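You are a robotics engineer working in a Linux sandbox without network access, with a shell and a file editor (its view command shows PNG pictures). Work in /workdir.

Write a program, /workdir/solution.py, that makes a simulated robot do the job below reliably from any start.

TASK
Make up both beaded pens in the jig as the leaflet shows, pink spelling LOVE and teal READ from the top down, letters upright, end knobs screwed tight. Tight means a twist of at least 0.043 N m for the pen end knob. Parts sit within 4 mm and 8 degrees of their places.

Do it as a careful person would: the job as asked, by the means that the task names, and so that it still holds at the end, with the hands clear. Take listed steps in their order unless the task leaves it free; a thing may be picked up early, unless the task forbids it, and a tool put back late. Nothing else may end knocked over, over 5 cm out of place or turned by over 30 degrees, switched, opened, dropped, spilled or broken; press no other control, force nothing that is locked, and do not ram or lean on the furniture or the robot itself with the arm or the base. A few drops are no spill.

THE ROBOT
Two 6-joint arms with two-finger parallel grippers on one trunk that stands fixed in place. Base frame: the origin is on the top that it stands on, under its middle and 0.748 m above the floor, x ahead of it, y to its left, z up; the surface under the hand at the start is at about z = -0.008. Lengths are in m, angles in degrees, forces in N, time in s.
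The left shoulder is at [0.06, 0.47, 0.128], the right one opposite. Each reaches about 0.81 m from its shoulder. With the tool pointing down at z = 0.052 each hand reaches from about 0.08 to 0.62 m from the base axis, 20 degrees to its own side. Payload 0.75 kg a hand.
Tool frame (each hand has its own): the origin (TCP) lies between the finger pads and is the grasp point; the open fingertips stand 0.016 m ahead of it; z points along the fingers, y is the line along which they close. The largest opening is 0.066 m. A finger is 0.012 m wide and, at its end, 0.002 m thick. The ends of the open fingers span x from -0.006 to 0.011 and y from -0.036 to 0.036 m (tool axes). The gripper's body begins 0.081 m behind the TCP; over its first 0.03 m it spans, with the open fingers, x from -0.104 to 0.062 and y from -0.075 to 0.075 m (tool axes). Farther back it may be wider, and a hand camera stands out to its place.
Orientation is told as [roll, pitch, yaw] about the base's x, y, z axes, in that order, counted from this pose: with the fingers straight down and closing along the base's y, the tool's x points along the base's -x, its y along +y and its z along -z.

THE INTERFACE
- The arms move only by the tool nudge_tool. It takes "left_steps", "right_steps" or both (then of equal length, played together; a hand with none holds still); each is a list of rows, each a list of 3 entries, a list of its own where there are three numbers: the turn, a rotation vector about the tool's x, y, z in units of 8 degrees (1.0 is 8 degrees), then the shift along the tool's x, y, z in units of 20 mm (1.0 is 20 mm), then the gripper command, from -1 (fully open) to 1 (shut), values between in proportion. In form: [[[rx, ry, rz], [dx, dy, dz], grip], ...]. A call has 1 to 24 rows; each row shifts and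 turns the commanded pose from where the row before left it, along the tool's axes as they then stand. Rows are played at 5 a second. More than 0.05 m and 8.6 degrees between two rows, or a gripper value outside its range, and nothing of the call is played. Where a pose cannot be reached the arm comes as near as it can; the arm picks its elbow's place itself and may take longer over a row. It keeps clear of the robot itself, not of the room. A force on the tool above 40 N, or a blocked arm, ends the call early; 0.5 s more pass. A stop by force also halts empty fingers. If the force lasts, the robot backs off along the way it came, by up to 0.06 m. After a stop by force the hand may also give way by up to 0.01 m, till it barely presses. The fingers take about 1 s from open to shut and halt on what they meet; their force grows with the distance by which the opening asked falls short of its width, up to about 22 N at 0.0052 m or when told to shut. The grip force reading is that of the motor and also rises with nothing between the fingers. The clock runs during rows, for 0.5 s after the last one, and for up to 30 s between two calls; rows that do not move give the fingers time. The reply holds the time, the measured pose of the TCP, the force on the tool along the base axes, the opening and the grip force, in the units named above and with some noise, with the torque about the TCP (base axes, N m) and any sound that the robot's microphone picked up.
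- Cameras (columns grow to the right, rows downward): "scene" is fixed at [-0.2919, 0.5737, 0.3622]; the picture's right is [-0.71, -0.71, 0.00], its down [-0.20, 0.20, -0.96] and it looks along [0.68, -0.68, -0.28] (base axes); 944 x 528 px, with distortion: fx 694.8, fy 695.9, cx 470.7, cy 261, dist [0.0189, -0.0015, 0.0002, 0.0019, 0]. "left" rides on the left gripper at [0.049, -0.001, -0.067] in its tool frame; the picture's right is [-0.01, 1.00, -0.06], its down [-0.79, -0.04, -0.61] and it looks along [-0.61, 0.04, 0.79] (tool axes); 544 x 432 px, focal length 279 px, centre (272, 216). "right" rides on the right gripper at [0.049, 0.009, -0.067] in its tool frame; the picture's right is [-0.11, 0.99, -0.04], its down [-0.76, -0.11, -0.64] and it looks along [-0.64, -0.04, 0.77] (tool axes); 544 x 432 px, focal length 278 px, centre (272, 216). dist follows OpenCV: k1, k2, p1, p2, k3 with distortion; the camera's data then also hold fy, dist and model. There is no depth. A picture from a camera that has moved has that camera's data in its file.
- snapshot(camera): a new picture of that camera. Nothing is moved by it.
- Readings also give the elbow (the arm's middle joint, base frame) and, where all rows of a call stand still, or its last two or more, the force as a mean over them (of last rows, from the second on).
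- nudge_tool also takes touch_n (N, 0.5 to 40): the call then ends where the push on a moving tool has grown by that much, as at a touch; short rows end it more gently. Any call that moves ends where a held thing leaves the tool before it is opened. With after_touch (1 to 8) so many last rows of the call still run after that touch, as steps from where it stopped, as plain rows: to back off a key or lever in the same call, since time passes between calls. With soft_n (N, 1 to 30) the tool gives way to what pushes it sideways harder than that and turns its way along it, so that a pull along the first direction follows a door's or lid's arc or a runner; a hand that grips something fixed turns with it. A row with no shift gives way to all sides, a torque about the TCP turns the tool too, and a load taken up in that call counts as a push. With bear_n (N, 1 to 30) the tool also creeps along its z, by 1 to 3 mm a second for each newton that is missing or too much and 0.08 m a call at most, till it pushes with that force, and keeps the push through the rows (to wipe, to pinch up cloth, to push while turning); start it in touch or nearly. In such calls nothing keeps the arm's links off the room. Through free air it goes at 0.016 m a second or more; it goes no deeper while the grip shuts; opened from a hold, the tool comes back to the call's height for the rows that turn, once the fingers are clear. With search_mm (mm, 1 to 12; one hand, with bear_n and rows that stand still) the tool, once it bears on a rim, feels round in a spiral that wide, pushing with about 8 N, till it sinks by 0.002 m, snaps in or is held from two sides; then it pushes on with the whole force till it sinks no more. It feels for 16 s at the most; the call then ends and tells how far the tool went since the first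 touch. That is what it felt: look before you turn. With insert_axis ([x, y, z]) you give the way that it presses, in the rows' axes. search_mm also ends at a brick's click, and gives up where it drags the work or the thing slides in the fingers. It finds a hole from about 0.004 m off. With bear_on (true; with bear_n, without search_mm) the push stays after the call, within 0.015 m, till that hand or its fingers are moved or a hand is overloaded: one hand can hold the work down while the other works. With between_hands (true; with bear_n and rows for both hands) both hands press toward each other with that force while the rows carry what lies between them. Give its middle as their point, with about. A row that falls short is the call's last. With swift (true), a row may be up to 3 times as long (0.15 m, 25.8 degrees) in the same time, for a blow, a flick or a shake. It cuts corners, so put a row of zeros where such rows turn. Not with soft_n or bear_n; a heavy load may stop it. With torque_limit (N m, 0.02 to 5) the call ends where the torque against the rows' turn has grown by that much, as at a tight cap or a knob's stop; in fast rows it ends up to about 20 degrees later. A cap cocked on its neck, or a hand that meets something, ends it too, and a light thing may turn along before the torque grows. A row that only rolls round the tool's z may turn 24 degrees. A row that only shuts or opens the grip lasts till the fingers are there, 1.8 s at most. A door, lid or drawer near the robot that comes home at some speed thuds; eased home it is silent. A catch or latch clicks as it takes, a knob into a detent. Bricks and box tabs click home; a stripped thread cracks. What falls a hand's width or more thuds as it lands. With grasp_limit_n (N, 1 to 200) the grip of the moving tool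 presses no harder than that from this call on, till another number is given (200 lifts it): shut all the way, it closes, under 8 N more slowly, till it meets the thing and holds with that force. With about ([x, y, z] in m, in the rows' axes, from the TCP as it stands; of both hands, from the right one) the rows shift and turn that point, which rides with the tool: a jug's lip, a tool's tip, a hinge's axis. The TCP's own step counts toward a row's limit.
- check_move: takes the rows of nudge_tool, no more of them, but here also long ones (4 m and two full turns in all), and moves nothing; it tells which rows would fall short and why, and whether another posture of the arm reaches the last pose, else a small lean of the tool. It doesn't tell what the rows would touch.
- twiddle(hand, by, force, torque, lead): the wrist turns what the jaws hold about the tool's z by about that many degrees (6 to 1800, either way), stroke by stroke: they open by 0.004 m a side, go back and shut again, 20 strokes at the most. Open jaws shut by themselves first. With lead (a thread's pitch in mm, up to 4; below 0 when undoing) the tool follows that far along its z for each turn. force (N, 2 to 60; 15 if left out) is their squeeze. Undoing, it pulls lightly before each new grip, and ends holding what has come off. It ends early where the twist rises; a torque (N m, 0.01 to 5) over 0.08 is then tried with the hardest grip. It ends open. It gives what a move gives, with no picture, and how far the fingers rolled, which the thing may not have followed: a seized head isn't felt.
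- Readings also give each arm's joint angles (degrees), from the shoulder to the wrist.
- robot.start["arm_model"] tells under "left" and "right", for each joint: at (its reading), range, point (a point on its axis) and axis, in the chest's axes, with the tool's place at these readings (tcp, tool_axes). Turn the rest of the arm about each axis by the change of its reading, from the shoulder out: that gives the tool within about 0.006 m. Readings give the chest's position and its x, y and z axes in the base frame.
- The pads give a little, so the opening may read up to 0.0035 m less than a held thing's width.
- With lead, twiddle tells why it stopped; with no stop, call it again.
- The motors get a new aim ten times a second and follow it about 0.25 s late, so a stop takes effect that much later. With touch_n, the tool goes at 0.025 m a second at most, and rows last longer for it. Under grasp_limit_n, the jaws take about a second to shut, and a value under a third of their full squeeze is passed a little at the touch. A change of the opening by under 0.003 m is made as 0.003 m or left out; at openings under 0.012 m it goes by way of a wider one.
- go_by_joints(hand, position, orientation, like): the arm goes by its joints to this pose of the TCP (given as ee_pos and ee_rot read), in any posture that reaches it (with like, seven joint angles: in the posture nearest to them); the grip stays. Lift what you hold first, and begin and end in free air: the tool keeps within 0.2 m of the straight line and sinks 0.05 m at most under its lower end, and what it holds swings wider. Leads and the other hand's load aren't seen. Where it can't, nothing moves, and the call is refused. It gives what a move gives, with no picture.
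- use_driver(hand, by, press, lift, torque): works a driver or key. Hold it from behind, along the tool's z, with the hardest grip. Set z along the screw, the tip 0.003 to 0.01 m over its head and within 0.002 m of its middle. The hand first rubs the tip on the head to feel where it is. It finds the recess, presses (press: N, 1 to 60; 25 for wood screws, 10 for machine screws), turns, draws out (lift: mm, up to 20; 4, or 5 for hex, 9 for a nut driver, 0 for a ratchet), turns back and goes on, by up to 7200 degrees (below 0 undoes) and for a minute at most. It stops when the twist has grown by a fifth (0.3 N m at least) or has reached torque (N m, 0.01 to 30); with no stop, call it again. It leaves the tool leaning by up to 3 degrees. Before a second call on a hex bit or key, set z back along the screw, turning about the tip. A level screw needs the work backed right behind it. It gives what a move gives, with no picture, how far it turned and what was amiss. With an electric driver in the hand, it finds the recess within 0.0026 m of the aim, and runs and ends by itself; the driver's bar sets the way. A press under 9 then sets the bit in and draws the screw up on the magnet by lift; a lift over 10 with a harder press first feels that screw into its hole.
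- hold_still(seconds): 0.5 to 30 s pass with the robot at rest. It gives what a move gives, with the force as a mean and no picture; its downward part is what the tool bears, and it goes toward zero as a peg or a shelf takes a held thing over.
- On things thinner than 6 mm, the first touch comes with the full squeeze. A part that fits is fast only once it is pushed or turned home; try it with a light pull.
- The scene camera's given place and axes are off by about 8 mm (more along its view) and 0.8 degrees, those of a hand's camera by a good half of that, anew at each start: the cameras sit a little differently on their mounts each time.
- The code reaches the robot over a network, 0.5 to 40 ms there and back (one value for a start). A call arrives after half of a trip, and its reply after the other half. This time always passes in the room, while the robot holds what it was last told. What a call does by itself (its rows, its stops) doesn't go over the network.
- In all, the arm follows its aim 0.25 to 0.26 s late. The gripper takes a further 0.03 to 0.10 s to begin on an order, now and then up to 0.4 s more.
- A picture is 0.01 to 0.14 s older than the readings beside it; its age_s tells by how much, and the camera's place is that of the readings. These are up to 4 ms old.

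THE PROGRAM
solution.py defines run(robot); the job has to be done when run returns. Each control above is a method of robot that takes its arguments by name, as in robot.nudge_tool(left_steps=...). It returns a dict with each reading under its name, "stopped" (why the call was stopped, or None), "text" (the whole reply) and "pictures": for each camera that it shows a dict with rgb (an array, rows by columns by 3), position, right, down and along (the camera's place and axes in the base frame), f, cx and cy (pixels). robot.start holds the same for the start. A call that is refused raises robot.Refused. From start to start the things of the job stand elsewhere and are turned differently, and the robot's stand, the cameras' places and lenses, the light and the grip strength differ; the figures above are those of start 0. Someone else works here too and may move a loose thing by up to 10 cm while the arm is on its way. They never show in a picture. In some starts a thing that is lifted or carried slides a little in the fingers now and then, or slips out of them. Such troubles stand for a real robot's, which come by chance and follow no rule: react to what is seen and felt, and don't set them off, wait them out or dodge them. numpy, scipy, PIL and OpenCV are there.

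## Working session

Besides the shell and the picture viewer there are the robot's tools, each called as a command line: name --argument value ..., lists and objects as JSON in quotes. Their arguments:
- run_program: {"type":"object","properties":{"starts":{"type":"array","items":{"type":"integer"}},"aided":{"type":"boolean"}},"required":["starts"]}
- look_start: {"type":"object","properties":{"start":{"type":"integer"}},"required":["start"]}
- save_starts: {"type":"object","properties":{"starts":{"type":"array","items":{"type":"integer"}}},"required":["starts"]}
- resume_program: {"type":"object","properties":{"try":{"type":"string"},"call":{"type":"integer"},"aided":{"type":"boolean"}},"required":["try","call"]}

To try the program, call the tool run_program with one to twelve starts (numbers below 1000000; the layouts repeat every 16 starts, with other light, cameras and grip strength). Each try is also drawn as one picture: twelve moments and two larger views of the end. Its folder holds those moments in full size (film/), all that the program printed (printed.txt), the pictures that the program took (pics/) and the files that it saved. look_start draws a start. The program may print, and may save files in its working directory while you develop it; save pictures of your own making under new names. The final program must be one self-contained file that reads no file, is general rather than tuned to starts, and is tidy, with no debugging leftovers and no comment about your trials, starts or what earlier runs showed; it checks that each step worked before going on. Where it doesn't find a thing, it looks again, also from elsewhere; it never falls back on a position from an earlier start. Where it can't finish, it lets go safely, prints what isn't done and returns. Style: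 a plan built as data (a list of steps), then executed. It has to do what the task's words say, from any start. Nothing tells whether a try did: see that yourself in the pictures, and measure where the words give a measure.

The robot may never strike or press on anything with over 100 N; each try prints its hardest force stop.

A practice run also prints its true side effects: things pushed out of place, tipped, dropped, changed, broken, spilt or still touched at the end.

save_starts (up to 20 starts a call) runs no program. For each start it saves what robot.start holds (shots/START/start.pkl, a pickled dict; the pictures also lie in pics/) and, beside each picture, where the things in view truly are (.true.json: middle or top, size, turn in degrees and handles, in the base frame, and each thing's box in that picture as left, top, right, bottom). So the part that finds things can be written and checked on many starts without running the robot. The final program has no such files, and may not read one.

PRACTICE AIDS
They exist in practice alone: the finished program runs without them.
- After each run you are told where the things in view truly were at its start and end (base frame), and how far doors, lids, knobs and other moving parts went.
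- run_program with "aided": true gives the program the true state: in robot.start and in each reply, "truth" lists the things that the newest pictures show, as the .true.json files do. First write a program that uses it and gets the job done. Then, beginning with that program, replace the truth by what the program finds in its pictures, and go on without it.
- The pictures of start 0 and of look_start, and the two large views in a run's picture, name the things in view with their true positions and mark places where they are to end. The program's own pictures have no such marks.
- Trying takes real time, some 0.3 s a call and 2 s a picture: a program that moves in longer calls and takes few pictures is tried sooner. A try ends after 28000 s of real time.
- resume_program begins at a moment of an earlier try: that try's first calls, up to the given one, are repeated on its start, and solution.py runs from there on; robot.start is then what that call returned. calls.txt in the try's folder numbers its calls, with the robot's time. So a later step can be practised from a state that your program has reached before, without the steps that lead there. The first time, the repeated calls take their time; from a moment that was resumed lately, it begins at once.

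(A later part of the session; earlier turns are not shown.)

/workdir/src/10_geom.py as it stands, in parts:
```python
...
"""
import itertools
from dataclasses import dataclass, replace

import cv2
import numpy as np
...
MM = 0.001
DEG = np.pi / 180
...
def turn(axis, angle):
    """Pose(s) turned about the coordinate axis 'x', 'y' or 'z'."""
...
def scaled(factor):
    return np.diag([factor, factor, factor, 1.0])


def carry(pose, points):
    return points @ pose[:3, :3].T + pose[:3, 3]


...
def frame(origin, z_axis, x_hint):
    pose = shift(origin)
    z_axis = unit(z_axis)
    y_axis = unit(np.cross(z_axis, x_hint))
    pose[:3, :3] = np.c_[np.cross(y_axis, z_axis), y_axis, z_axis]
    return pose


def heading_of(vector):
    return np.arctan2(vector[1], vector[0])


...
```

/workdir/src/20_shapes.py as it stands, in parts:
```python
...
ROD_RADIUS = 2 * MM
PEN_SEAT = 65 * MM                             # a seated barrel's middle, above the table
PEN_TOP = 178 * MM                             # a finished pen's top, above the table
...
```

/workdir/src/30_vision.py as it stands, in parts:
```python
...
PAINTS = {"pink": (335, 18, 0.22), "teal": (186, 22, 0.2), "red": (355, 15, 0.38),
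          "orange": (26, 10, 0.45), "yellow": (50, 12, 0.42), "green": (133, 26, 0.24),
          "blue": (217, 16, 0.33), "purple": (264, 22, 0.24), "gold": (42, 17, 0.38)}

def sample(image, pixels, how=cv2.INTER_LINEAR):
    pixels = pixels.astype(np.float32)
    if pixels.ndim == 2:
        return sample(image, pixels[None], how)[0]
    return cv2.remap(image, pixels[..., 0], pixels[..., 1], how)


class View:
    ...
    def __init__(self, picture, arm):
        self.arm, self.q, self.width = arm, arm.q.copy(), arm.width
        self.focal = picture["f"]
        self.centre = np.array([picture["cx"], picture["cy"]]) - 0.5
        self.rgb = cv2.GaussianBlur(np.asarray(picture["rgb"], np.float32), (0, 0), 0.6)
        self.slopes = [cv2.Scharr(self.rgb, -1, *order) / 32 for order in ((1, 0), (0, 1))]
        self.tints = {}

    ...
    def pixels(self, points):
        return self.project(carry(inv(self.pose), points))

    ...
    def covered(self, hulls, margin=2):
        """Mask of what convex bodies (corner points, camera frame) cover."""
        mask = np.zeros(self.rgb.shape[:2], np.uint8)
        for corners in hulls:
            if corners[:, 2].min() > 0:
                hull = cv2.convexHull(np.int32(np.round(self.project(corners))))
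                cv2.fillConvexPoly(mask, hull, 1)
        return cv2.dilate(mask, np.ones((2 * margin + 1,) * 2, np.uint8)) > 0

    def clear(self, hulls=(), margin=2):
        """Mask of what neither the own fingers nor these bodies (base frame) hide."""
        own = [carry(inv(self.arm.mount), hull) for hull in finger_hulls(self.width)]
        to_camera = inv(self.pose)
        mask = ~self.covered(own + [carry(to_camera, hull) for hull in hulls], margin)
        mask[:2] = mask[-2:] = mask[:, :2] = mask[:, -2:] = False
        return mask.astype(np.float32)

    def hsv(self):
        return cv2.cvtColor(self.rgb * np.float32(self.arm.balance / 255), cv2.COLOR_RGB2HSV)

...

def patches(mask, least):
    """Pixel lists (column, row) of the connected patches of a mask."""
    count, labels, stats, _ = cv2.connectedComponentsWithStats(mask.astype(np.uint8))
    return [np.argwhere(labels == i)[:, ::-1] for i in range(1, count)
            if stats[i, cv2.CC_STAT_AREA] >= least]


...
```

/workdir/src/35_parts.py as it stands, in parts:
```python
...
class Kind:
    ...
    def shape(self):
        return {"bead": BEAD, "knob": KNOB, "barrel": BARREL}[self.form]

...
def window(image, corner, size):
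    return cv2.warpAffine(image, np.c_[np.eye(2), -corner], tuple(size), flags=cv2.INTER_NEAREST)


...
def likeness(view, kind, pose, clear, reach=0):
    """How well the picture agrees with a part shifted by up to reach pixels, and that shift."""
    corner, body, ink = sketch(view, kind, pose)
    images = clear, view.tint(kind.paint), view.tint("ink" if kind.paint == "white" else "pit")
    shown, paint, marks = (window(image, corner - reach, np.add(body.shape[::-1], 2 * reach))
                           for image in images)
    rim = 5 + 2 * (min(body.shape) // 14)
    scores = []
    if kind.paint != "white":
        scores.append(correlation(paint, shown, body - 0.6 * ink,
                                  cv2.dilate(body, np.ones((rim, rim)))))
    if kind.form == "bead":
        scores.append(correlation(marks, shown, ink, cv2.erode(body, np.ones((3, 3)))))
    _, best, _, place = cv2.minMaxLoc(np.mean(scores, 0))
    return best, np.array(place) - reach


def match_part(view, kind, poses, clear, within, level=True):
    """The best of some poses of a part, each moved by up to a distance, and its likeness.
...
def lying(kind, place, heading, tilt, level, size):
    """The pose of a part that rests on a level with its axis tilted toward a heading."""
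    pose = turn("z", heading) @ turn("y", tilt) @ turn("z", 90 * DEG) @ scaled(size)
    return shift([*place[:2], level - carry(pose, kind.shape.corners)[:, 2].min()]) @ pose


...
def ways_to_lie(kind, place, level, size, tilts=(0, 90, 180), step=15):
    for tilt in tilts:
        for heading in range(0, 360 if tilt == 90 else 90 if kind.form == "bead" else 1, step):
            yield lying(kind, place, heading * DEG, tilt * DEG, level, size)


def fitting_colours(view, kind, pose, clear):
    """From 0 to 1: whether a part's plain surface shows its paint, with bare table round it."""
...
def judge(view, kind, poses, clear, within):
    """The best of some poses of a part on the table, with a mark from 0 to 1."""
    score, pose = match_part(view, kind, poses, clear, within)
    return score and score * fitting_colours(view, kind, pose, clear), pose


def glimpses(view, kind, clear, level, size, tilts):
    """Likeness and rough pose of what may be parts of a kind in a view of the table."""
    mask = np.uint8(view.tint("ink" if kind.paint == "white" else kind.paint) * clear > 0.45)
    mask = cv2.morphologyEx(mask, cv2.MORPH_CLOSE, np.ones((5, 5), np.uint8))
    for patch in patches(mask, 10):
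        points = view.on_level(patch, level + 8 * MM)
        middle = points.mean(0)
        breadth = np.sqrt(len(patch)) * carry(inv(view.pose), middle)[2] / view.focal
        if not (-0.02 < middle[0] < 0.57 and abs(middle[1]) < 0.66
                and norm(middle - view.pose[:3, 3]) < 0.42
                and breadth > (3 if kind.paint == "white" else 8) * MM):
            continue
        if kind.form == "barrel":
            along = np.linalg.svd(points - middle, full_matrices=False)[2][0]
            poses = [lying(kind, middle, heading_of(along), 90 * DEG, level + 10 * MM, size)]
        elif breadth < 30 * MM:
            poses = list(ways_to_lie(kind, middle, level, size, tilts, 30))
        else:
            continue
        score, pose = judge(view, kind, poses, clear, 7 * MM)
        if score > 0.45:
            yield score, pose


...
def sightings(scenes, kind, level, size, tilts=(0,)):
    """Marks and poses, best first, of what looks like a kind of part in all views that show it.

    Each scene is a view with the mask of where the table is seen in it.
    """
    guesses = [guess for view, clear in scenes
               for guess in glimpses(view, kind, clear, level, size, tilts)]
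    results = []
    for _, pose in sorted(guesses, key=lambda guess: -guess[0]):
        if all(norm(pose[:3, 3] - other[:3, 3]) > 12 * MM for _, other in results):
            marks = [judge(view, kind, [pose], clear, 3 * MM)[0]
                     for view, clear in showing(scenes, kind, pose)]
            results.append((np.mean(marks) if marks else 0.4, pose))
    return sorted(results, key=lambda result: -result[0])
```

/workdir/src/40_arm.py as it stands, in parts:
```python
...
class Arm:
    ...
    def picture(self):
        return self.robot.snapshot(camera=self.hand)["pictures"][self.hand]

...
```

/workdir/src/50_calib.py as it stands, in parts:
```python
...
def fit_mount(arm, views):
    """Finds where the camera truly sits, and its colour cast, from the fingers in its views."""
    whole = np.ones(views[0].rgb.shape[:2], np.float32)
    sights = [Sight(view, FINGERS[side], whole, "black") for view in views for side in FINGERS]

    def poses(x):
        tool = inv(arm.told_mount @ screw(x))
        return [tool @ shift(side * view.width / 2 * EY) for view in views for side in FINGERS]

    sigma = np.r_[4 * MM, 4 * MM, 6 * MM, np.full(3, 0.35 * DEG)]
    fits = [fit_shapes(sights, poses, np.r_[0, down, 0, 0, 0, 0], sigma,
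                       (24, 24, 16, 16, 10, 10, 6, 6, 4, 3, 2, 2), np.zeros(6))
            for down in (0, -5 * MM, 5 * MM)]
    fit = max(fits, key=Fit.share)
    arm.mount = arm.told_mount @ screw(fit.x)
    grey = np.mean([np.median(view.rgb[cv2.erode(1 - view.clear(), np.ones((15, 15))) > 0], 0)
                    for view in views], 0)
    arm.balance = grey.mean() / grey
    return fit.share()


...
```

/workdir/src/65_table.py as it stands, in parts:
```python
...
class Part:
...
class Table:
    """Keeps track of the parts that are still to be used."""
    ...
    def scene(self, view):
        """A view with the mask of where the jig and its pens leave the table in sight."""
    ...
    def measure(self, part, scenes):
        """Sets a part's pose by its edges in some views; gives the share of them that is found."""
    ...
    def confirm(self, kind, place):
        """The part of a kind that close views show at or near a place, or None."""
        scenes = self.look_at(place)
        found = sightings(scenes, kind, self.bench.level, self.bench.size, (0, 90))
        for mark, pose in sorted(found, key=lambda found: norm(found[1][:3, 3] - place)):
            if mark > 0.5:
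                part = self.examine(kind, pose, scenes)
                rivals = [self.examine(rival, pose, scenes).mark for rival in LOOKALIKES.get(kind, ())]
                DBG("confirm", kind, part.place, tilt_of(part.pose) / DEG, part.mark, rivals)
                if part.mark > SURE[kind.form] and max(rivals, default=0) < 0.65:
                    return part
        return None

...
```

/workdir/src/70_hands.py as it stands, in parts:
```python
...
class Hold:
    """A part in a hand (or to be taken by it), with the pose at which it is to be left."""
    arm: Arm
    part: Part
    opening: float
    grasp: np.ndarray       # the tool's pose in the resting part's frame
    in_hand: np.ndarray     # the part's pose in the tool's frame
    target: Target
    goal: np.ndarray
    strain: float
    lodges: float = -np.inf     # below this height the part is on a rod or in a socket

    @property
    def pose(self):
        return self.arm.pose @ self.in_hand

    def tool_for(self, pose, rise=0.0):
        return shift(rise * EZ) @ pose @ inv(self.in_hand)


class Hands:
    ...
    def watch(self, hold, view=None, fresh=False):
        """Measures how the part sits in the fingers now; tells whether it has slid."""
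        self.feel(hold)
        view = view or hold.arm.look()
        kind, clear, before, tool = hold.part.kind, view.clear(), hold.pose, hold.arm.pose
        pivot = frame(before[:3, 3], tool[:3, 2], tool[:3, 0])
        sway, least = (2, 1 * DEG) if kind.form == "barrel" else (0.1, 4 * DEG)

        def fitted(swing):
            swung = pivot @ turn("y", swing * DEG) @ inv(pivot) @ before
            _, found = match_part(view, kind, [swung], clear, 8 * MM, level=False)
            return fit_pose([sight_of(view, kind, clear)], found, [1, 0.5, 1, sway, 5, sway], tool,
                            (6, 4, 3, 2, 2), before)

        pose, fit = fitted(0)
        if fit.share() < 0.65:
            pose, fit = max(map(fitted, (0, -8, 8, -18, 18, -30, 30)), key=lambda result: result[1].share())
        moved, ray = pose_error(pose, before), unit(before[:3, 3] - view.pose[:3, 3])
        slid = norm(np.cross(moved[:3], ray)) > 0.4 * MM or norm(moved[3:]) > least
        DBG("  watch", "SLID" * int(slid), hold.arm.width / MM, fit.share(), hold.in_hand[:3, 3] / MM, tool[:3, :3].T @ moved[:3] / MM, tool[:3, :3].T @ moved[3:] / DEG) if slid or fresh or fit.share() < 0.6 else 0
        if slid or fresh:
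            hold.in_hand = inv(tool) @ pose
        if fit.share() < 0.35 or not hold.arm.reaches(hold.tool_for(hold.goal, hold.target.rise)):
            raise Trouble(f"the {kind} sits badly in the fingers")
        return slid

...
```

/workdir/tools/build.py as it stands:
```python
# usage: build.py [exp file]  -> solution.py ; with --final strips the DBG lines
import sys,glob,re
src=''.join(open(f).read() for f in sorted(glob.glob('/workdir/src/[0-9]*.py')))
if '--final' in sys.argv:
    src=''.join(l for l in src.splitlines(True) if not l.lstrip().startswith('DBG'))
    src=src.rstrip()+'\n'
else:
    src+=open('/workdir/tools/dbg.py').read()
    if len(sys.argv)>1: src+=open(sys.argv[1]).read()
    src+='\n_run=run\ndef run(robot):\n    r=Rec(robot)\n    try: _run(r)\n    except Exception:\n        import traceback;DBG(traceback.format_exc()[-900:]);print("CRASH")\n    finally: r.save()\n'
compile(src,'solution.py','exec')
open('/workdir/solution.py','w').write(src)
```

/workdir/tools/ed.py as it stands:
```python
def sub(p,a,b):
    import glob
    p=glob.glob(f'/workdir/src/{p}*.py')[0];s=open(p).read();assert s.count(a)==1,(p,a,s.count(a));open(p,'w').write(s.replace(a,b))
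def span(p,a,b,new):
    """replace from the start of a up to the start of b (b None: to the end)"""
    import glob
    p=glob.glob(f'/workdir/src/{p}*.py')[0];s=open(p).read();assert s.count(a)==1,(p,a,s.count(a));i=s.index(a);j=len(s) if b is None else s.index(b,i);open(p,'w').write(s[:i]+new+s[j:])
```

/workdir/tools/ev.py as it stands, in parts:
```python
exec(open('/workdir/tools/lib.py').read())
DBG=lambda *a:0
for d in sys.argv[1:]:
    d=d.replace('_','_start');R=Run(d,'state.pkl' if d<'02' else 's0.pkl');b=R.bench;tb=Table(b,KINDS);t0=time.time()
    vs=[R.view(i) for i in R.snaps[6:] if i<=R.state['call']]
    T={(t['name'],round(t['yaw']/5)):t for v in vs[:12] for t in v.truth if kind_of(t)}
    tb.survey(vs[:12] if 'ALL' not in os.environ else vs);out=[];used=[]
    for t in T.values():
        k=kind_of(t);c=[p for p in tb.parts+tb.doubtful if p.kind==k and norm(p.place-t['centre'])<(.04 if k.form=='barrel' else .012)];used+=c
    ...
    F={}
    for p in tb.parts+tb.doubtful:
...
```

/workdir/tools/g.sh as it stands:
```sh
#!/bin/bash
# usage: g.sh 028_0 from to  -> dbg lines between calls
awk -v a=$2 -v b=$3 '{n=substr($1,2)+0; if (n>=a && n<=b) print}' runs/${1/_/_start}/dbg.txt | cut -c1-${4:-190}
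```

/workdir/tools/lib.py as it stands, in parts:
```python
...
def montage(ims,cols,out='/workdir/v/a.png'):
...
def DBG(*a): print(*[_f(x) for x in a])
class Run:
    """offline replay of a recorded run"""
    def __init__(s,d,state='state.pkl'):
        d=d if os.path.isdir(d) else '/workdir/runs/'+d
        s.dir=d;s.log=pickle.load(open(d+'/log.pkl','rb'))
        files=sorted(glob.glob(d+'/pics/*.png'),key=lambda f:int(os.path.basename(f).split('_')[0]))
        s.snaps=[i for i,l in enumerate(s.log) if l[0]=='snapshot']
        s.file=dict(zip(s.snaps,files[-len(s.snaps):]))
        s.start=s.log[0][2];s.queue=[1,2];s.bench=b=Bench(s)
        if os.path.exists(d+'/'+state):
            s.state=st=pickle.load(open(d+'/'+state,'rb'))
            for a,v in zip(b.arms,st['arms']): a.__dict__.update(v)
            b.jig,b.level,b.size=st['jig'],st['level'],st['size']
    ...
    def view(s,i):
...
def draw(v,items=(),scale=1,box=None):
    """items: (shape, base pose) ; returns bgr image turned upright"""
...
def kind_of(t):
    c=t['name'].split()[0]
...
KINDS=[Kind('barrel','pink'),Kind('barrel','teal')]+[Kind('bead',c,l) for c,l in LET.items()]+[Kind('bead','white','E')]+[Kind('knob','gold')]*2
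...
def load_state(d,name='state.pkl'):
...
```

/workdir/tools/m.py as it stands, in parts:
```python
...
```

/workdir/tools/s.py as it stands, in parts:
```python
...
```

```bash
cd /workdir && cat > /tmp/e3.py <<'EOF'
exec(open('/workdir/tools/ed.py').read())
sub('10','''import itertools
from dataclasses import dataclass, replace
''','''import itertools
from dataclasses import dataclass, replace
from functools import lru_cache
''')
span('30','''        self.rgb = cv2.Gauss''','''    @property
    def pose''','''        self.raw = np.array(picture["rgb"], np.uint8)

    @property
    def rgb(self):
        return cv2.GaussianBlur(np.float32(self.raw), (0, 0), 0.6)

    @property
    @lru_cache(4)
    def slopes(self):
        return [cv2.Scharr(self.rgb, -1, *order, scale=1 / 32) for order in ((1, 0), (0, 1))]

''')
sub('30','np.zeros(self.rgb.shape[:2], np.uint8)','np.zeros(self.raw.shape[:2], np.uint8)')
sub('50','views[0].rgb.shape','views[0].raw.shape')
span('30','''    def hsv(self)''','''def patches''','''    @lru_cache(28)
    def tint(self, paint):
        """How much each pixel looks like that paint, from 0 to 1."""
        balanced = cv2.transform(self.rgb, np.diag(self.arm.balance / 255))
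        hue, saturation, value = cv2.split(cv2.cvtColor(balanced, cv2.COLOR_RGB2HSV))
        bright = value / np.percentile(value[::4, ::4], 70)
        if paint == "black":
            like = np.clip(1.5 - 1.5 * bright, 0, 1)
        elif paint in ("ink", "pit"):
            light = value if paint == "ink" else value * saturation
            ground = cv2.morphologyEx(light, cv2.MORPH_CLOSE, np.ones((15, 15)))
            like = np.clip(1.5 - 1.5 * light / (ground + 1e-3), 0, 1)
        elif paint == "white":
            like = np.clip((0.4 - saturation) / 0.12, 0, 1) * np.clip(5 * bright - 1.7, 0, 1)
        else:
            middle, tolerance, least = PAINTS[paint]
            if paint == "gold":
                ground = (saturation * np.cos((hue - middle) * DEG))[self.clear() > 0]
                least += 0.5 * max(np.median(ground[::7]), 0)
            astray = 180 - abs(180 - abs(hue - middle))
            like = (np.clip(2 - 1.5 * astray / tolerance, 0, 1)
                    * np.clip(0.5 + (saturation - least) / 0.16, 0, 1) * (value > 0.1))
            if paint == "gold":
                like = np.maximum(like, binary_erosion(binary_fill_holes(like > 0.4)))
        return like.astype(np.float32)


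''')
EOF
python /tmp/e3.py; time python /tmp/m.py; grep -v examine runs/029_start2/dbg.txt | cut -c1-200 | sed -n '/STEP 10/,$p' | head -46
```

```text
import 99 MB
log 109 MB
36
views 131 MB
spot 203 MB
fit 255 MB
survey 256 MB
#91 STEP 10 seat the pink barrel (pink pen)
#98 confirm pink barrel [0.23 0.18 0.016] 89.84 0.8 ()
#98 take pink barrel left 0.027 [63.186 28.612 94.227 -3.854 85.511 -12.891] [46.099 30.214 94.993 85.764 38.3 -112.739] 4.634
#101   close in 0.768 0.954 [0.23 0.182 0.016]
#104   close in 0.813 0.843 [0.23 0.181 0.017]
#112   watch SLID 13.1 0.899 [10.829 0. 19.266] [-0.777 -0.029 -0.166] [0.937 0.982 -0.176]
#115   watch SLID 13.1 0.812 [10.052 -0.029 19.1] [-0.435 0.026 0.358] [1.452 1.06 0.81]
#121   watch SLID 13.1 0.845 [9.617 -0.003 19.458] [-0.09 0.018 0.072] [1.336 -0.234 0.782]
#122   watch SLID 13.1 0.853 [9.527 0.016 19.53] [-0.036 0.025 0.03] [1.46 0.03 0.816]
#126   watch SLID 13.1 0.918 [9.491 0.041 19.56] [0.212 -0.009 -0.25] [1.084 0.32 0.59]
#133   lower 25.6/0.0/0 21.0/0.4/-1 17.6/0.5/1 15.5/0.5/2 11.5/0.6/4 8.8/0.6/2 4.5/0.5/3 -2.5/1.0/2
#138   check 0.705 [-0.523 1.083 -4.032]
#138 STEP 11 seat the teal barrel (teal pen)
#142 confirm teal barrel [0.279 0.193 0.016] 90.248 0.849 ()
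#142 take teal barrel left 0.027 [57.061 30.796 90.394 -6.899 86.492 -18.311] [73.798 41.285 74.349 -71.931 35.149 91.121] 4.631
#145   close in 0.811 0.918 [0.279 0.194 0.016]
#152   close in 0.828 0.845 [0.279 0.194 0.017]
#162   watch SLID 13.1 0.783 [10.357 0. 17.937] [-0.858 0.063 0.27] [1.602 1.296 0.73]
#165   watch SLID 13.1 0.778 [9.499 0.063 18.207] [-0.415 0.027 0.37] [1.187 -0.121 0.614]
#171   watch SLID 13.1 0.815 [9.084 0.09 18.577] [-0.198 0.029 0.251] [1.04 -0.654 0.612]
#186   lower 24.4/0.0/0 22.7/0.3/-1 16.1/0.7/1 8.0/1.0/2 5.4/0.9/0 3.4/0.1/1 0.0/0.1/1
#191   check 0.793 [-1.286 0.273 -4.105]
#191 STEP 12 thread the white E bead (pink pen)
#199 confirm white E bead [0.231 -0.02 0.006] 0.003 0.843 ()
#199 take white E bead right 0.027 [78.183 35.748 80.954 -22.552 71. 111.159] [62.805 26.836 74.761 -21.215 69.574 71.408] 4.312
#202   close in 0.881 0.735 [0.231 -0.02 0.006]
#207   close in 0.908 0.715 [0.231 -0.02 0.006]
#215   watch  14.6 0.805 [3.505 0. 15.23] [0.008 0.008 -0.559] [0.001 -0.833 0.001]
#221   rod [-0.3 0. 0.1] 0.403
#236   lower 8.6/0.0/0 6.9/0.2/-0 5.5/0.4/-1 3.7/0.6/-1 2.0/1.0/-1 -0.9/0.9/-0
#248   lower 60.1/0.0/0 56.2/1.5/-1 52.0/0.3/0 45.6/0.3/-1 41.9/0.9/-1 34.5/0.7/-0 31.0/0.5/-0 23.4/0.8/-1 15.4/1.2/-2 10.8/1.2/-1 4.3/1.0/-2 -0.5/0.2/-1
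#253   check 0.897 [-0.234 -0.567 -1.24]
#253 STEP 13 thread the green D bead (teal pen)
#257 confirm green D bead [0.177 -0.296 0.005] 0.008 0.81 ()
#257 take green D bead right 0.027 [44.763 -4.142 140.951 15.809 54.733 -146.614] [43.683 12.931 93.885 14.568 62.427 -48.879] 4.977
#261   close in 0.799 0.837 [0.177 -0.296 0.005]
#266   close in 0.807 0.825 [0.177 -0.296 0.005]
#274   watch  14.6 0.913 [2.544 0. 14.709] [-0.35 -0.076 0.176] [0.001 2.261 -0.001]
#281   rod [-0.4 -1.5 0.3] 0.485
#302   lower 9.1/0.0/0 9.8/0.2/0 8.2/0.7/-0 6.3/0.3/1 4.4/0.3/0 2.6/0.5/1 2.6/0.5/1 1.1/0.2/2 1.1/0.2/1 -0.8/0.4/1
#314   lower 60.9/0.0/0 52.5/1.1/2 48.0/0.8/1 40.9/0.2/2 35.6/0.3/2 31.4/1.1/2 23.1/1.1/1 19.4/0.2/2 13.8/0.4/2 7.2/1.1/2 1.0/0.8/1 -1.0/1.4/2
#319   check 0.734 [-0.375 -0.16 -1.173]
#319 STEP 14 thread the purple V bead (pink pen)
#325 confirm purple V bead [0.352 0.077 0.006] 0.006 0.773 ()
#325 take purple V bead left 0.027 [38.704 36.543 83.498 39.564 68.152 -115.681] [51.313 29.025 71.644 29.682 53.912 -55.343] 4.963
#328 TROUBLE thread the purple V bead (pink pen) the purple V bead is no longer where it was
real	0m8.189s
user	0m9.160s
sys	0m0.237s
```

```bash
cd /workdir && grep -v examine runs/029_start1/dbg.txt | cut -c1-200 | sed -n '/STEP 10/,/STEP 12/p'; grep -E "SLID|MISS|check" runs/029_start1/dbg.txt | cut -c1-150 | tail -22;  grep -E "turned|strokes" runs/029_start1/dbg.txt | awk '{printf "%s/%s ",$3,$4}'
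```

```text
#90 STEP 10 seat the pink barrel (pink pen)
#95 confirm pink barrel [0.278 -0.077 0.016] 89.144 0.831 ()
#95 take pink barrel right 0.027 [47.258 18.819 110.952 43.517 42.48 88.435] [64.055 4.779 136.371 -66.406 66.067 137.706] 5.413
#98   close in 0.735 0.8 [0.279 -0.077 0.016]
#105   close in 0.706 0.722 [0.279 -0.077 0.016]
#115   watch SLID 12.9 0.859 [10.641 0. 16.935] [-0.208 0.034 0.838] [-1.291 -0.182 -0.467]
#118   watch SLID 12.9 0.756 [10.432 0.034 17.772] [-0.6 -0.084 0.44] [-1.084 1.366 -0.493]
#120   watch SLID 12.9 0.708 [9.832 -0.05 18.212] [0.147 0.002 -0.205] [-1.005 0.446 -0.571]
#121   watch SLID 12.9 0.735 [9.979 -0.048 18.007] [0.167 -0.011 -0.085] [-1.575 -0.348 -0.926]
#123   watch SLID 12.9 0.809 [10.146 -0.059 17.922] [0.001 -0.033 -0.015] [-1.768 -0.501 -1.103]
#128   lower 26.4/0.0/0 22.0/1.5/-0 17.1/0.7/2 13.3/0.2/2 9.5/1.2/4 6.8/1.8/8
#134   check 0.839 [-1.194 -0.065 -3.872]
#134 STEP 11 seat the teal barrel (teal pen)
#138 confirm teal barrel [0.326 -0.06 0.015] 90.053 0.871 ()
#138 take teal barrel right 0.027 [44.024 25.911 99.026 40.384 48.096 89.592] [-20.492 11.407 127.771 55.418 80.38 -142.295] 5.23
#141   close in 0.924 0.719 [0.326 -0.06 0.016]
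#148   close in 0.915 0.696 [0.326 -0.06 0.016]
#156   watch SLID 12.9 0.731 [8.033 0. 18.246] [0.383 0.02 0.155] [-1.785 0.311 -0.926]
#159   watch SLID 12.9 0.704 [8.416 0.02 18.401] [0.11 0.07 0.22] [-1.548 -1.01 -0.876]
#165   watch SLID 12.9 0.754 [8.526 0.09 18.622] [-0.069 -0.064 -0.017] [-2.159 0.748 -1.099]
#166   watch SLID 12.9 0.799 [8.457 0.025 18.604] [0.103 -0.034 -0.099] [-2.291 -0.146 -1.389]
#170   watch SLID 12.9 0.87 [8.56 -0.009 18.505] [0.166 -0.014 -0.172] [-1.239 -0.393 -0.732]
#173   lower 24.5/0.0/0 21.6/1.1/1 16.6/0.3/2 14.6/1.5/10
#173 TROUBLE seat the teal barrel (teal pen) it does not go into its socket
#178   watch SLID 12.9 0.879 [8.726 -0.023 18.333] [0.397 -0.058 -0.943] [-1.36 3.235 -1.161]
#181   lower 5.5/0.0/0 2.9/1.2/-1 0.6/0.9/-0
#186   check 0.012 [-0.383 -2.407 -2.684]
#188   check 0. [-0.101 0.589 -1.089]
#190   check 0. [1.26 -2.724 -2.654]
#192   check 0. [-5.458 3.757 5.727]
#195   check 0. [-6.016 -2.943 -5.834]
#232 confirm teal barrel [0.153 -0.094 0.015] 89.85 0.346 ()
#265 confirm teal barrel [0.154 -0.092 0.014] 90.403 0.377 ()
#304 confirm teal barrel [0.157 -0.089 0.012] 90.508 0.442 ()
#304 TROUBLE seat the teal barrel (teal pen) the teal barrel was not found
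#306   check 0.01 [-0.399 -6.014 -4.902]
#308   check 0.001 [0.381 4.984 -5.009]
#310   check 0. [-5.124 3.471 -6.1]
#312   check 0.001 [-1.796 2.125 4.804]
#315   check 0. [-6.055 -2.885 -5.895]
#347 confirm teal barrel [0.156 -0.089 0.011] 90.702 0.459 ()
#351 confirm teal barrel [0.153 -0.093 0.012] 89.567 0.673 ()
#351 take teal barrel right 0.027 [66.252 34.608 83.816 18.303 86.703 29.03] [-20.322 11.128 127.762 55.167 80.101 -141.964] 4.847
#354   close in 0.719 0.82 [0.155 -0.083 0.004]
#359   close in 0.903 0.836 [0.155 -0.083 0.003]
#371   watch SLID 12.9 0.655 [10.72 0. 17.854] [0.11 -0.038 -0.135] [-1.92 0.035 -0.269]
#374   watch SLID 12.9 0.693 [10.83 -0.038 17.72] [0.033 0.052 0.044] [-1.976 -0.088 -0.992]
#380   watch SLID 12.9 0.829 [10.863 0.015 17.763] [0.149 -0.006 -0.098] [-2.305 -0.241 -1.471]
#381   watch SLID 12.9 0.869 [11.012 0.008 17.665] [0.112 -0.024 -0.108] [-1.801 -0.103 -1.12]
#386   lower 25.7/0.0/0 21.2/0.5/0 16.3/0.9/0 14.6/0.6/10
#386 TROUBLE seat the teal barrel (teal pen) it does not go into its socket
#391   watch SLID 12.9 0.857 [11.124 -0.015 17.557] [0.447 -0.04 -0.458] [-1.647 -0.102 -1.111]
#395   lower 6.3/0.0/0 4.2/0.5/0 1.9/1.2/0 0.2/1.1/-0
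#400   check 0.013 [-0.326 -6.591 -4.873]
#402   check 0. [1.084 2.569 0.429]
#404   check 0. [-1.309 -0.551 -4.901]
#406   check -0.002 [5.368 -3.768 -5.715]
#409   check 0. [-6.066 -2.931 -5.894]
#414 confirm teal barrel [0.186 -0.164 0.016] 88.826 0.349 ()
#531 TROUBLE seat the teal barrel (teal pen) the teal barrel was not found
#533   check 0.011 [0.315 -6.274 -2.54]
#535   check 0. [-0.69 -0.99 -1.033]
#537   check 0. [-1.256 2.671 2.601]
#539   check 0. [5.429 -3.75 -5.724]
#542   check 0. [-6.059 -2.917 -5.879]
#574 confirm teal barrel [0.189 -0.165 0.013] 90.177 0.383 ()
#642 TROUBLE seat the teal barrel (teal pen) the teal barrel was not found
#644   check 0.013 [0.487 -6.309 -2.057]
#646   check 0. [-1.146 1.944 -5.969]
#648   check 0. [-0.618 0.972 0.514]
#650   check 0. [-1.218 2.108 5.373]
#653   check 0. [-6.039 -2.983 -5.866]
#685 confirm teal barrel [0.187 -0.164 0.015] 90.452 0.364 ()
#685 confirm teal barrel [0.193 -0.175 0.013] 90.227 0.414 ()
#722 confirm teal barrel [0.187 -0.165 0.011] 89.629 0.773 ()
#722 take teal barrel right 0.027 [65.27 29.168 93.844 4.82 86.122 4.529] [-20.346 11.158 127.771 55.206 80.129 -142.004] 4.502
#725   close in 0.794 0.836 [0.195 -0.167 0.005]
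#734   close in 0.899 0.818 [0.195 -0.167 0.004]
#744   watch SLID 12.9 0.74 [10.046 0. 19.137] [0.788 -0.099 2.352] [-0.701 -4.687 -0.086]
#747   watch SLID 12.9 0.78 [10.834 -0.099 21.489] [-0.614 -0.012 0.739] [-0.316 2.383 -0.067]
#760   lower 26.0/0.0/0 21.4/0.7/-0 16.5/1.0/-1 13.2/1.2/2 8.7/0.5/1 3.3/0.4/0 0.3/0.1/2
#765   check 0.804 [-1.458 1.313 -4.441]
#765 STEP 12 thread the white E bead (pink pen)
#539   check 0. [5.429 -3.75 -5.724]
#542   check 0. [-6.059 -2.917 -5.879]
#644   check 0.013 [0.487 -6.309 -2.057]
#646   check 0. [-1.146 1.944 -5.969]
#648   check 0. [-0.618 0.972 0.514]
#650   check 0. [-1.218 2.108 5.373]
#653   check 0. [-6.039 -2.983 -5.866]
#744   watch SLID 12.9 0.74 [10.046 0. 19.137] [0.788 -0.099 2.352] [-0.701 -4.687 -0.086]
#747   watch SLID 12.9 0.78 [10.834 -0.099 21.489] [-0.614 -0.012 0.739] [-0.316 2.383 -0.067]
#765   check 0.804 [-1.458 1.313 -4.441]
#795   watch SLID 14.4 0.876 [4.107 0. 15.608] [-0.483 0.003 -0.14] [-0.001 -1.1 0.003]
#833   check 0.827 [-0.387 -0.239 -1.642]
#895   check 0.679 [-0.146 -0.045 -0.54]
#952   check 0.784 [-0.748 0.856 -1.119]
#1006   check 0.804 [0.097 -0.554 0.019]
#1028   watch SLID 14.4 0.837 [2.448 0. 15.394] [0.111 -0.019 0.669] [0.001 1.567 -0.001]
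#1074   check 0.706 [-0.365 0.429 -0.557]
#1125   check 0.796 [-0.244 0.503 -0.555]
#1187   check 0.73 [-0.128 -0.08 -0.545]
#1249   check 0.779 [-0.197 1.115 -0.04]
#1297   check 0.922 [0.744 -0.857 1.124]
#1536   check 0.745 [0.729 0.235 2.722]
right/0 112/-0.002 217/0.006 322/-0.002 434/-0.004 539/-0.015 644/0.01 756/0.005 861/-0.007 966/0.02 1078/0.004 1183/0.008 1288/0.009 1400/-0.013 1505/0.003 1610/-0.011 1722/0.004 1827/0.071 right/0 112/0.012 217/0.019 322/0.031 434/0.014 539/0.013 644/0.025 756/0.025 861/0.018 966/0.035 1078/0.03 1183/0.019 1288/0.03 1400/0.028 1505/0.012 1610/0.017 1722/0.003 1827/0.133 
```

```bash
cd /workdir && python tools/s.py 3 1 029_2:323,325,328; tools/g.sh 029_2 320 335; cat > /tmp/t.py <<'EOF'
exec(open('/workdir/tools/lib.py').read())
R,b,tb=load_state('029_start2','s14.pkl')
k=Kind('bead','purple','V')
sc=[tb.scene(R.view(i)) for i in R.snaps if 320<i<=328]
tb.look_at=lambda p:sc[:2]
p=tb.confirm(k,np.array([.352,.077,.006]))
v,c=sc[-1]
s,P=match_part(v,k,[p.pose],c,8*MM);DBG(s,P[:3,3],fitting_colours(v,k,P,c))
ims=[]
for v,c in sc:
    px=v.pixels(P[:3,3]);ims.append(draw(v,[(k.shape,P)],4,(px,35)))
    for t in ('purple','pit','white'):
        ims.append(cv2.cvtColor(cv2.resize(np.uint8(255*window(v.tint(t),px.astype(int)-35,(70,70))),None,fx=4,fy=4)[::-1,::-1],cv2.COLOR_GRAY2BGR))
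    w=window(cv2.cvtColor(cv2.transform(v.rgb,np.diag(v.arm.balance/255)),cv2.COLOR_RGB2HSV),px.astype(int)-9,(18,18)).reshape(-1,3);DBG(np.percentile(w,[20,50,80],axis=0).T,v.arm.balance)
montage(ims,4,'/workdir/v/b.png')
EOF
python /tmp/t.py
```

```text
#325   examine purple V bead 0 [0.352 0.077 0.006] 0.729 0.875
#325   examine purple V bead 90 [0.352 0.077 0.006] 0.537 0.8
#325   examine purple V bead 180 [0.352 0.077 0.006] 0.691 0.895
#325 confirm purple V bead [0.352 0.077 0.006] 0.006 0.773 ()
#325 take purple V bead left 0.027 [38.704 36.543 83.498 39.564 68.152 -115.681] [51.313 29.025 71.644 29.682 53.912 -55.343] 4.963
#328 TROUBLE thread the purple V bead (pink pen) the purple V bead is no longer where it was
#333   examine purple V bead 0 [0.352 0.077 0.006] 0.724 0.878
#333   examine purple V bead 90 [0.352 0.077 0.006] 0.513 0.801
#333   examine purple V bead 180 [0.352 0.077 0.006] 0.687 0.876
#333 confirm purple V bead [0.352 0.077 0.006] 0.004 0.77 ()
#333 take purple V bead left 0.027 [38.714 36.485 83.616 39.63 67.991 -115.561] [51.313 29.027 71.64 29.68 53.917 -55.34] 4.97
  examine purple V bead 0 [0.352 0.077 0.006] 0.729 0.875
  examine purple V bead 90 [0.352 0.077 0.006] 0.537 0.8
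  examine purple V bead 180 [0.352 0.077 0.006] 0.691 0.895
confirm purple V bead [0.352 0.077 0.006] 0.006 0.773 ()
0.514 [0.353 0.078 0.006] 1
[260.606 261.783 262.792 0.129 0.435 0.453 0.507 0.589 0.683] [0.912 1.033 1.07]
[261.658 264.338 276.035 0.166 0.385 0.407 0.47 0.646 0.88] [0.912 1.033 1.07]
[36.209 264.885 286.58 0.143 0.296 0.381 0.444 0.554 0.758] [0.912 1.033 1.07]
```

View /workdir/v/b.png

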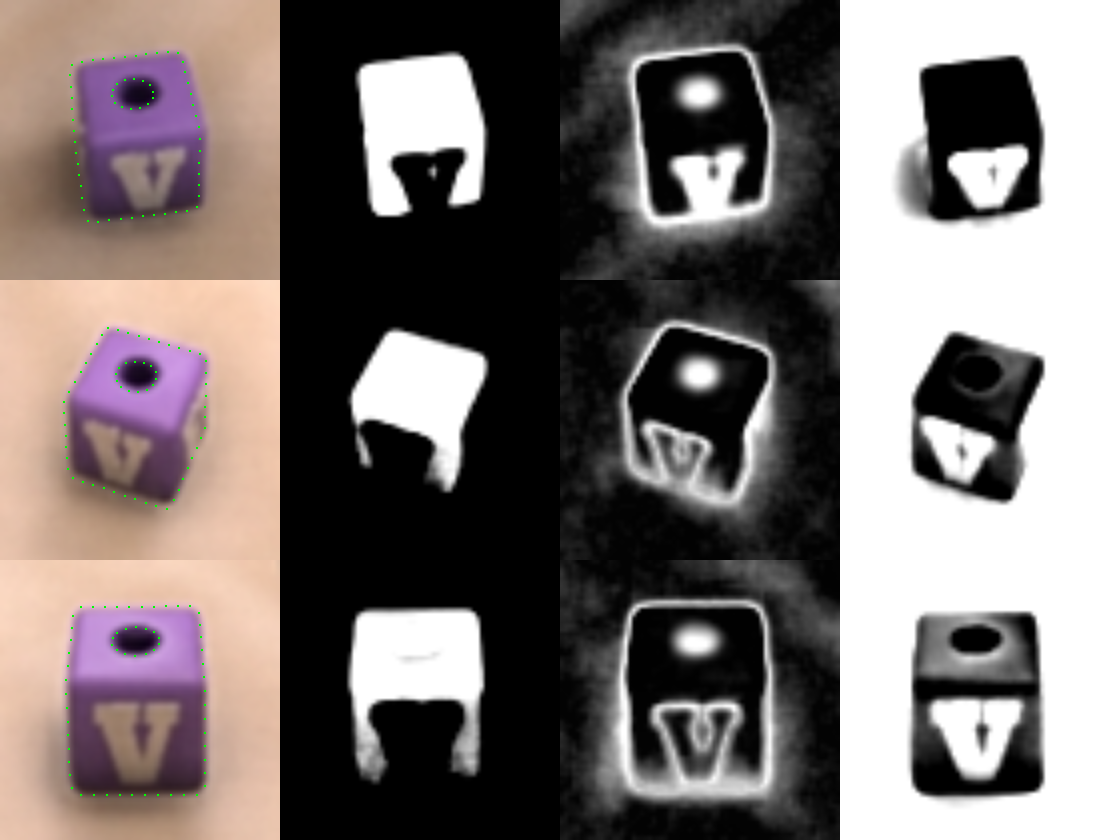

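```bash
cd /workdir && cat > tools/ev2.py <<'EOF'
# marks of true table parts in close views: true pose, and upside down
exec(open('/workdir/tools/lib.py').read())
import collections
res=collections.defaultdict(list)
for d in sys.argv[1:]:
    d=d.replace('_','_start');R=Run(d,'s0.pkl' if os.path.exists(f'/workdir/runs/{d}/s0.pkl') else 'state.pkl');b=R.bench;tb=Table(b,KINDS)
    for i in R.snaps[6:][::max(1,len(R.snaps)//90)]:
        v=R.view(i);sc=tb.scene(v)
        for t in v.truth:
            k=kind_of(t)
            if not k or k.form=='barrel' or t['centre'][2]>b.level+.012 or t['tilt']>3: continue
            P=lying(k,t['centre'],t['yaw']*DEG,0,b.level,b.size)
            if norm(P[:3,3]-v.pose[:3,3])>.23 or sample(sc[1],v.pixels(carry(P@scaled(1.6),k.shape.corners))).min()<.9: continue
            m,Q=judge(v,k,[P],sc[1],8*MM);p=Part(k,Q,0);tb.measure(p,[sc]);Q=p.pose
            res[k.paint].append((m,judge(v,k,[Q],sc[1],MM)[0]-judge(v,k,[Q@turn('x',np.pi)],sc[1],MM)[0],d[:4]+d[9:]+f':{i}'))
for k,r in res.items():
    m=np.array([x[0] for x in r]);g=np.array([x[1] for x in r])
    DBG(k,len(r),np.percentile(m,[0,5,25,50]),'flip',np.percentile(g,[0,5,25,50]),[r[i][2] for i in np.argsort(m)[:3]])
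EOF
RUNS="029_2 029_1 028_0 028_3 011_4 011_6 011_10 011_11 011_13 028_11"
python tools/ev2.py $RUNS > /tmp/a.txt &
sleep 3; cat > /tmp/e4.py <<'EOF'
exec(open('/workdir/tools/ed.py').read())
sub('30','"purple": (264, 22, 0.24)','"purple": (273, 30, 0.22)')
span('30','''    @lru_cache(28)''','''        elif paint == "white":''','''    @lru_cache(2)
    def hsv(self):
        balanced = cv2.transform(self.rgb, np.diag(self.arm.balance / 255))
        return cv2.split(cv2.cvtColor(balanced, cv2.COLOR_RGB2HSV))

    @lru_cache(12)
    def marks(self, paint):
        """How much each pixel looks like a letter or a hole within that paint, from 0 to 1."""
        hue, saturation, value = self.hsv()
        if paint != "white":
            value = value * saturation * np.maximum(np.cos((hue - PAINTS[paint][0]) * DEG), 0)
        ground = cv2.morphologyEx(value, cv2.MORPH_CLOSE, np.ones((21, 21)))
        return np.clip(1.5 * (ground - value) / (ground + 0.01), 0, 1).astype(np.float32)

    @lru_cache(24)
    def tint(self, paint):
        """How much each pixel looks like that paint, from 0 to 1."""
        hue, saturation, value = self.hsv()
        bright = value / np.percentile(value[::4, ::4], 70)
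        if paint == "black":
            like = np.clip(1.5 - 1.5 * bright, 0, 1)
''')
sub('35','view.tint("ink" if kind.paint == "white" else "pit")','view.marks(kind.paint)')
sub('35','''    mask = np.uint8(view.tint("ink" if kind.paint == "white" else kind.paint) * clear > 0.45)''','''    mask = np.uint8((view.marks if kind.paint == "white" else view.tint)(kind.paint) * clear > 0.45)''')
EOF
python /tmp/e4.py; python tools/ev2.py $RUNS; wait; echo old; cat /tmp/a.txt
```

```text
orange 18 [0.78 0.813 0.839 0.878] flip [0. 0. 0. 0.] (011_4:90 011_6:74 011_4:78)
white 78 [0.673 0.745 0.802 0.851] flip [0. 0.019 0.051 0.091] (011_10:117 011_10:94 011_13:149)
red 33 [0.781 0.791 0.817 0.838] flip [0.049 0.113 0.145 0.162] (028_3:111 028_3:96 011_10:119)
green 39 [0.681 0.703 0.745 0.81] flip [-0.007 0.003 0.021 0.031] (011_13:126 011_13:117 011_13:132)
purple 69 [0.679 0.771 0.801 0.824] flip [-0.003 0.004 0.068 0.086] (011_10:121 011_10:138 028_11:112)
gold 71 [0.784 0.844 0.89 0.906] flip [0.009 0.042 0.065 0.079] (029_1:906 029_1:847 029_1:1492)
yellow 30 [0.713 0.728 0.832 0.864] flip [0. 0.004 0.05 0.071] (011_11:98 029_1:75 011_11:79)
blue 17 [0.735 0.746 0.799 0.824] flip [-0.003 -0.003 0.001 0.002] (011_6:96 011_4:49 028_0:50)
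old
orange 18 [0.782 0.815 0.842 0.879] flip [0. 0. 0. 0.] (011_4:90 011_6:74 011_4:78)
white 78 [0.737 0.794 0.833 0.873] flip [0. 0.021 0.062 0.107] (011_13:149 011_10:117 011_10:94)
red 33 [0.781 0.786 0.813 0.838] flip [0.071 0.116 0.141 0.168] (028_3:111 011_10:119 028_3:96)
green 39 [0.59 0.663 0.726 0.782] flip [-0.006 -0.002 0.009 0.028] (011_13:126 011_13:132 011_13:128)
purple 69 [0.478 0.5 0.705 0.786] flip [-0.048 -0.029 -0.009 0.043] (029_2:360 029_2:336 029_2:344)
gold 71 [0.784 0.844 0.89 0.906] flip [0.009 0.042 0.065 0.079] (029_1:906 029_1:847 029_1:1492)
yellow 30 [0.712 0.729 0.834 0.864] flip [0. 0.004 0.047 0.068] (011_11:98 011_11:79 029_1:75)
blue 17 [0.68 0.694 0.748 0.8] flip [-0.012 -0.011 0. 0.002] (011_4:49 028_3:149 011_6:96)
```

```bash
cd /workdir && cat > /tmp/e5.py <<'EOF'
exec(open('/workdir/tools/ed.py').read())
sub('30','''        ground = cv2.morphologyEx(value, cv2.MORPH_CLOSE, np.ones((21, 21)))''','''        broadest = 15 if paint == "white" else 21
        ground = cv2.morphologyEx(value, cv2.MORPH_CLOSE, np.ones((broadest, broadest)))''')
sub('70','''pivot = frame(before[:3, 3], tool[:3, 2], tool[:3, 0])''','''pivot = frame(before[:3, 3], before[:3, 2], np.cross(tool[:3, 1], before[:3, 2]))''')
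sub('70','''[1, 0.5, 1, sway, 5, sway], tool,''','''[1, 0.5, 1, sway, 5, 0.01], pivot,''')
sub('35','''            poses = [lying(kind, middle, heading_of(along), 90 * DEG, level + 10 * MM, size)]
        elif breadth < 30 * MM:
            poses = list(ways_to_lie(kind, middle, level, size, tilts, 30))
        else:
            continue
        score, pose = judge(view, kind, poses, clear, 7 * MM)
        if score > 0.45:
            yield score, pose
''','''            poses = [lying(kind, middle, heading_of(along), 90 * DEG, level, size)]
        elif breadth < 30 * MM:
            poses = list(ways_to_lie(kind, middle, level, size, tilts, 30))
        else:
            continue
        score, pose = judge(view, kind, poses, clear, 7 * MM)
        if score > 0.45:
            yield score, pose
''')
sub('35','''    guesses = [guess for view, clear in scenes
               for guess in glimpses(view, kind, clear, level, size, tilts)]''','''    levels = (level + PEN_REST, level) if kind.form == "barrel" else (level,)
    guesses = [guess for view, clear in scenes for level in levels
               for guess in glimpses(view, kind, clear, level, size, tilts)]''')
sub('35','''> 12 * MM for _, other in results''','''> 9 * MM for _, other in results''')
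sub('20','''PEN_SEAT = 65''','''PEN_REST = 10 * MM                             # the rest that the barrels lie on
PEN_SEAT = 65''')
sub('65','''        for mark, pose in sorted(found, key=lambda found: norm(found[1][:3, 3] - place)):''','''        for mark, pose in sorted(found, key=lambda found: max(norm(found[1][:3, 3] - place), 0.025)):''')
EOF
python /tmp/e5.py; cat > /tmp/t.py <<'EOF'
exec(open('/workdir/tools/lib.py').read())
R,b,tb=load_state('029_start1','s11.pkl')
k=Kind('barrel','teal')
for n,pl in ((138,[.326,-.06,.015]),(232,[.155,-.083,0]),(414,[.195,-.167,0]),(574,[.195,-.167,0])):
    sc=[tb.scene(R.view(i)) for i in R.snaps if i<=n and i>n-8][-2:]
    tb.look_at=lambda p:sc
    tb.confirm(k,np.array(pl))
EOF
python /tmp/t.py; python tools/ev.py 028_0 028_1 011_6 011_10 | cut -c1-250; python tools/build.py
```

```text
  examine teal barrel 0 [0.326 -0.06 0.015] 0.931 0.727
confirm teal barrel [0.326 -0.06 0.015] 90.105 0.87 ()
  examine teal barrel 0 [0.156 -0.083 0.003] 0.93 0.813
confirm teal barrel [0.156 -0.083 0.003] 90.293 0.895 ()
  examine teal barrel 0 [0.196 -0.166 0.003] 0.922 0.802
confirm teal barrel [0.196 -0.166 0.003] 90.248 0.886 ()
  examine teal barrel 0 [0.196 -0.167 0.003] 0.919 0.826
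confirm teal barrel [0.196 -0.167 0.003] 90.262 0.891 ()
028_start0 bl77 go86 go88 gr79 or74 pi84 pu75 re83 te88 wh79 wh81 ye75 | false go61@0.54,-0.01 wh52@0.53,0.02 4s
028_start1 bl76 go79 go81 gr76 or68 pi88 pu79 re77 te86 wh77 wh80 ye66 | false wh51@0.53,-0.30 5s
011_start6 bl76 go91 go93 gr77 or81 pi71 pu78 re76 te89 wh82 wh84 ye77 | false go68@0.54,-0.10 wh55@0.55,-0.25 5s
011_start10 bl67 go82 go86 gr68 or69 pi84 pu70 re74 te79 wh74 wh78 ye66 | false 5s
```

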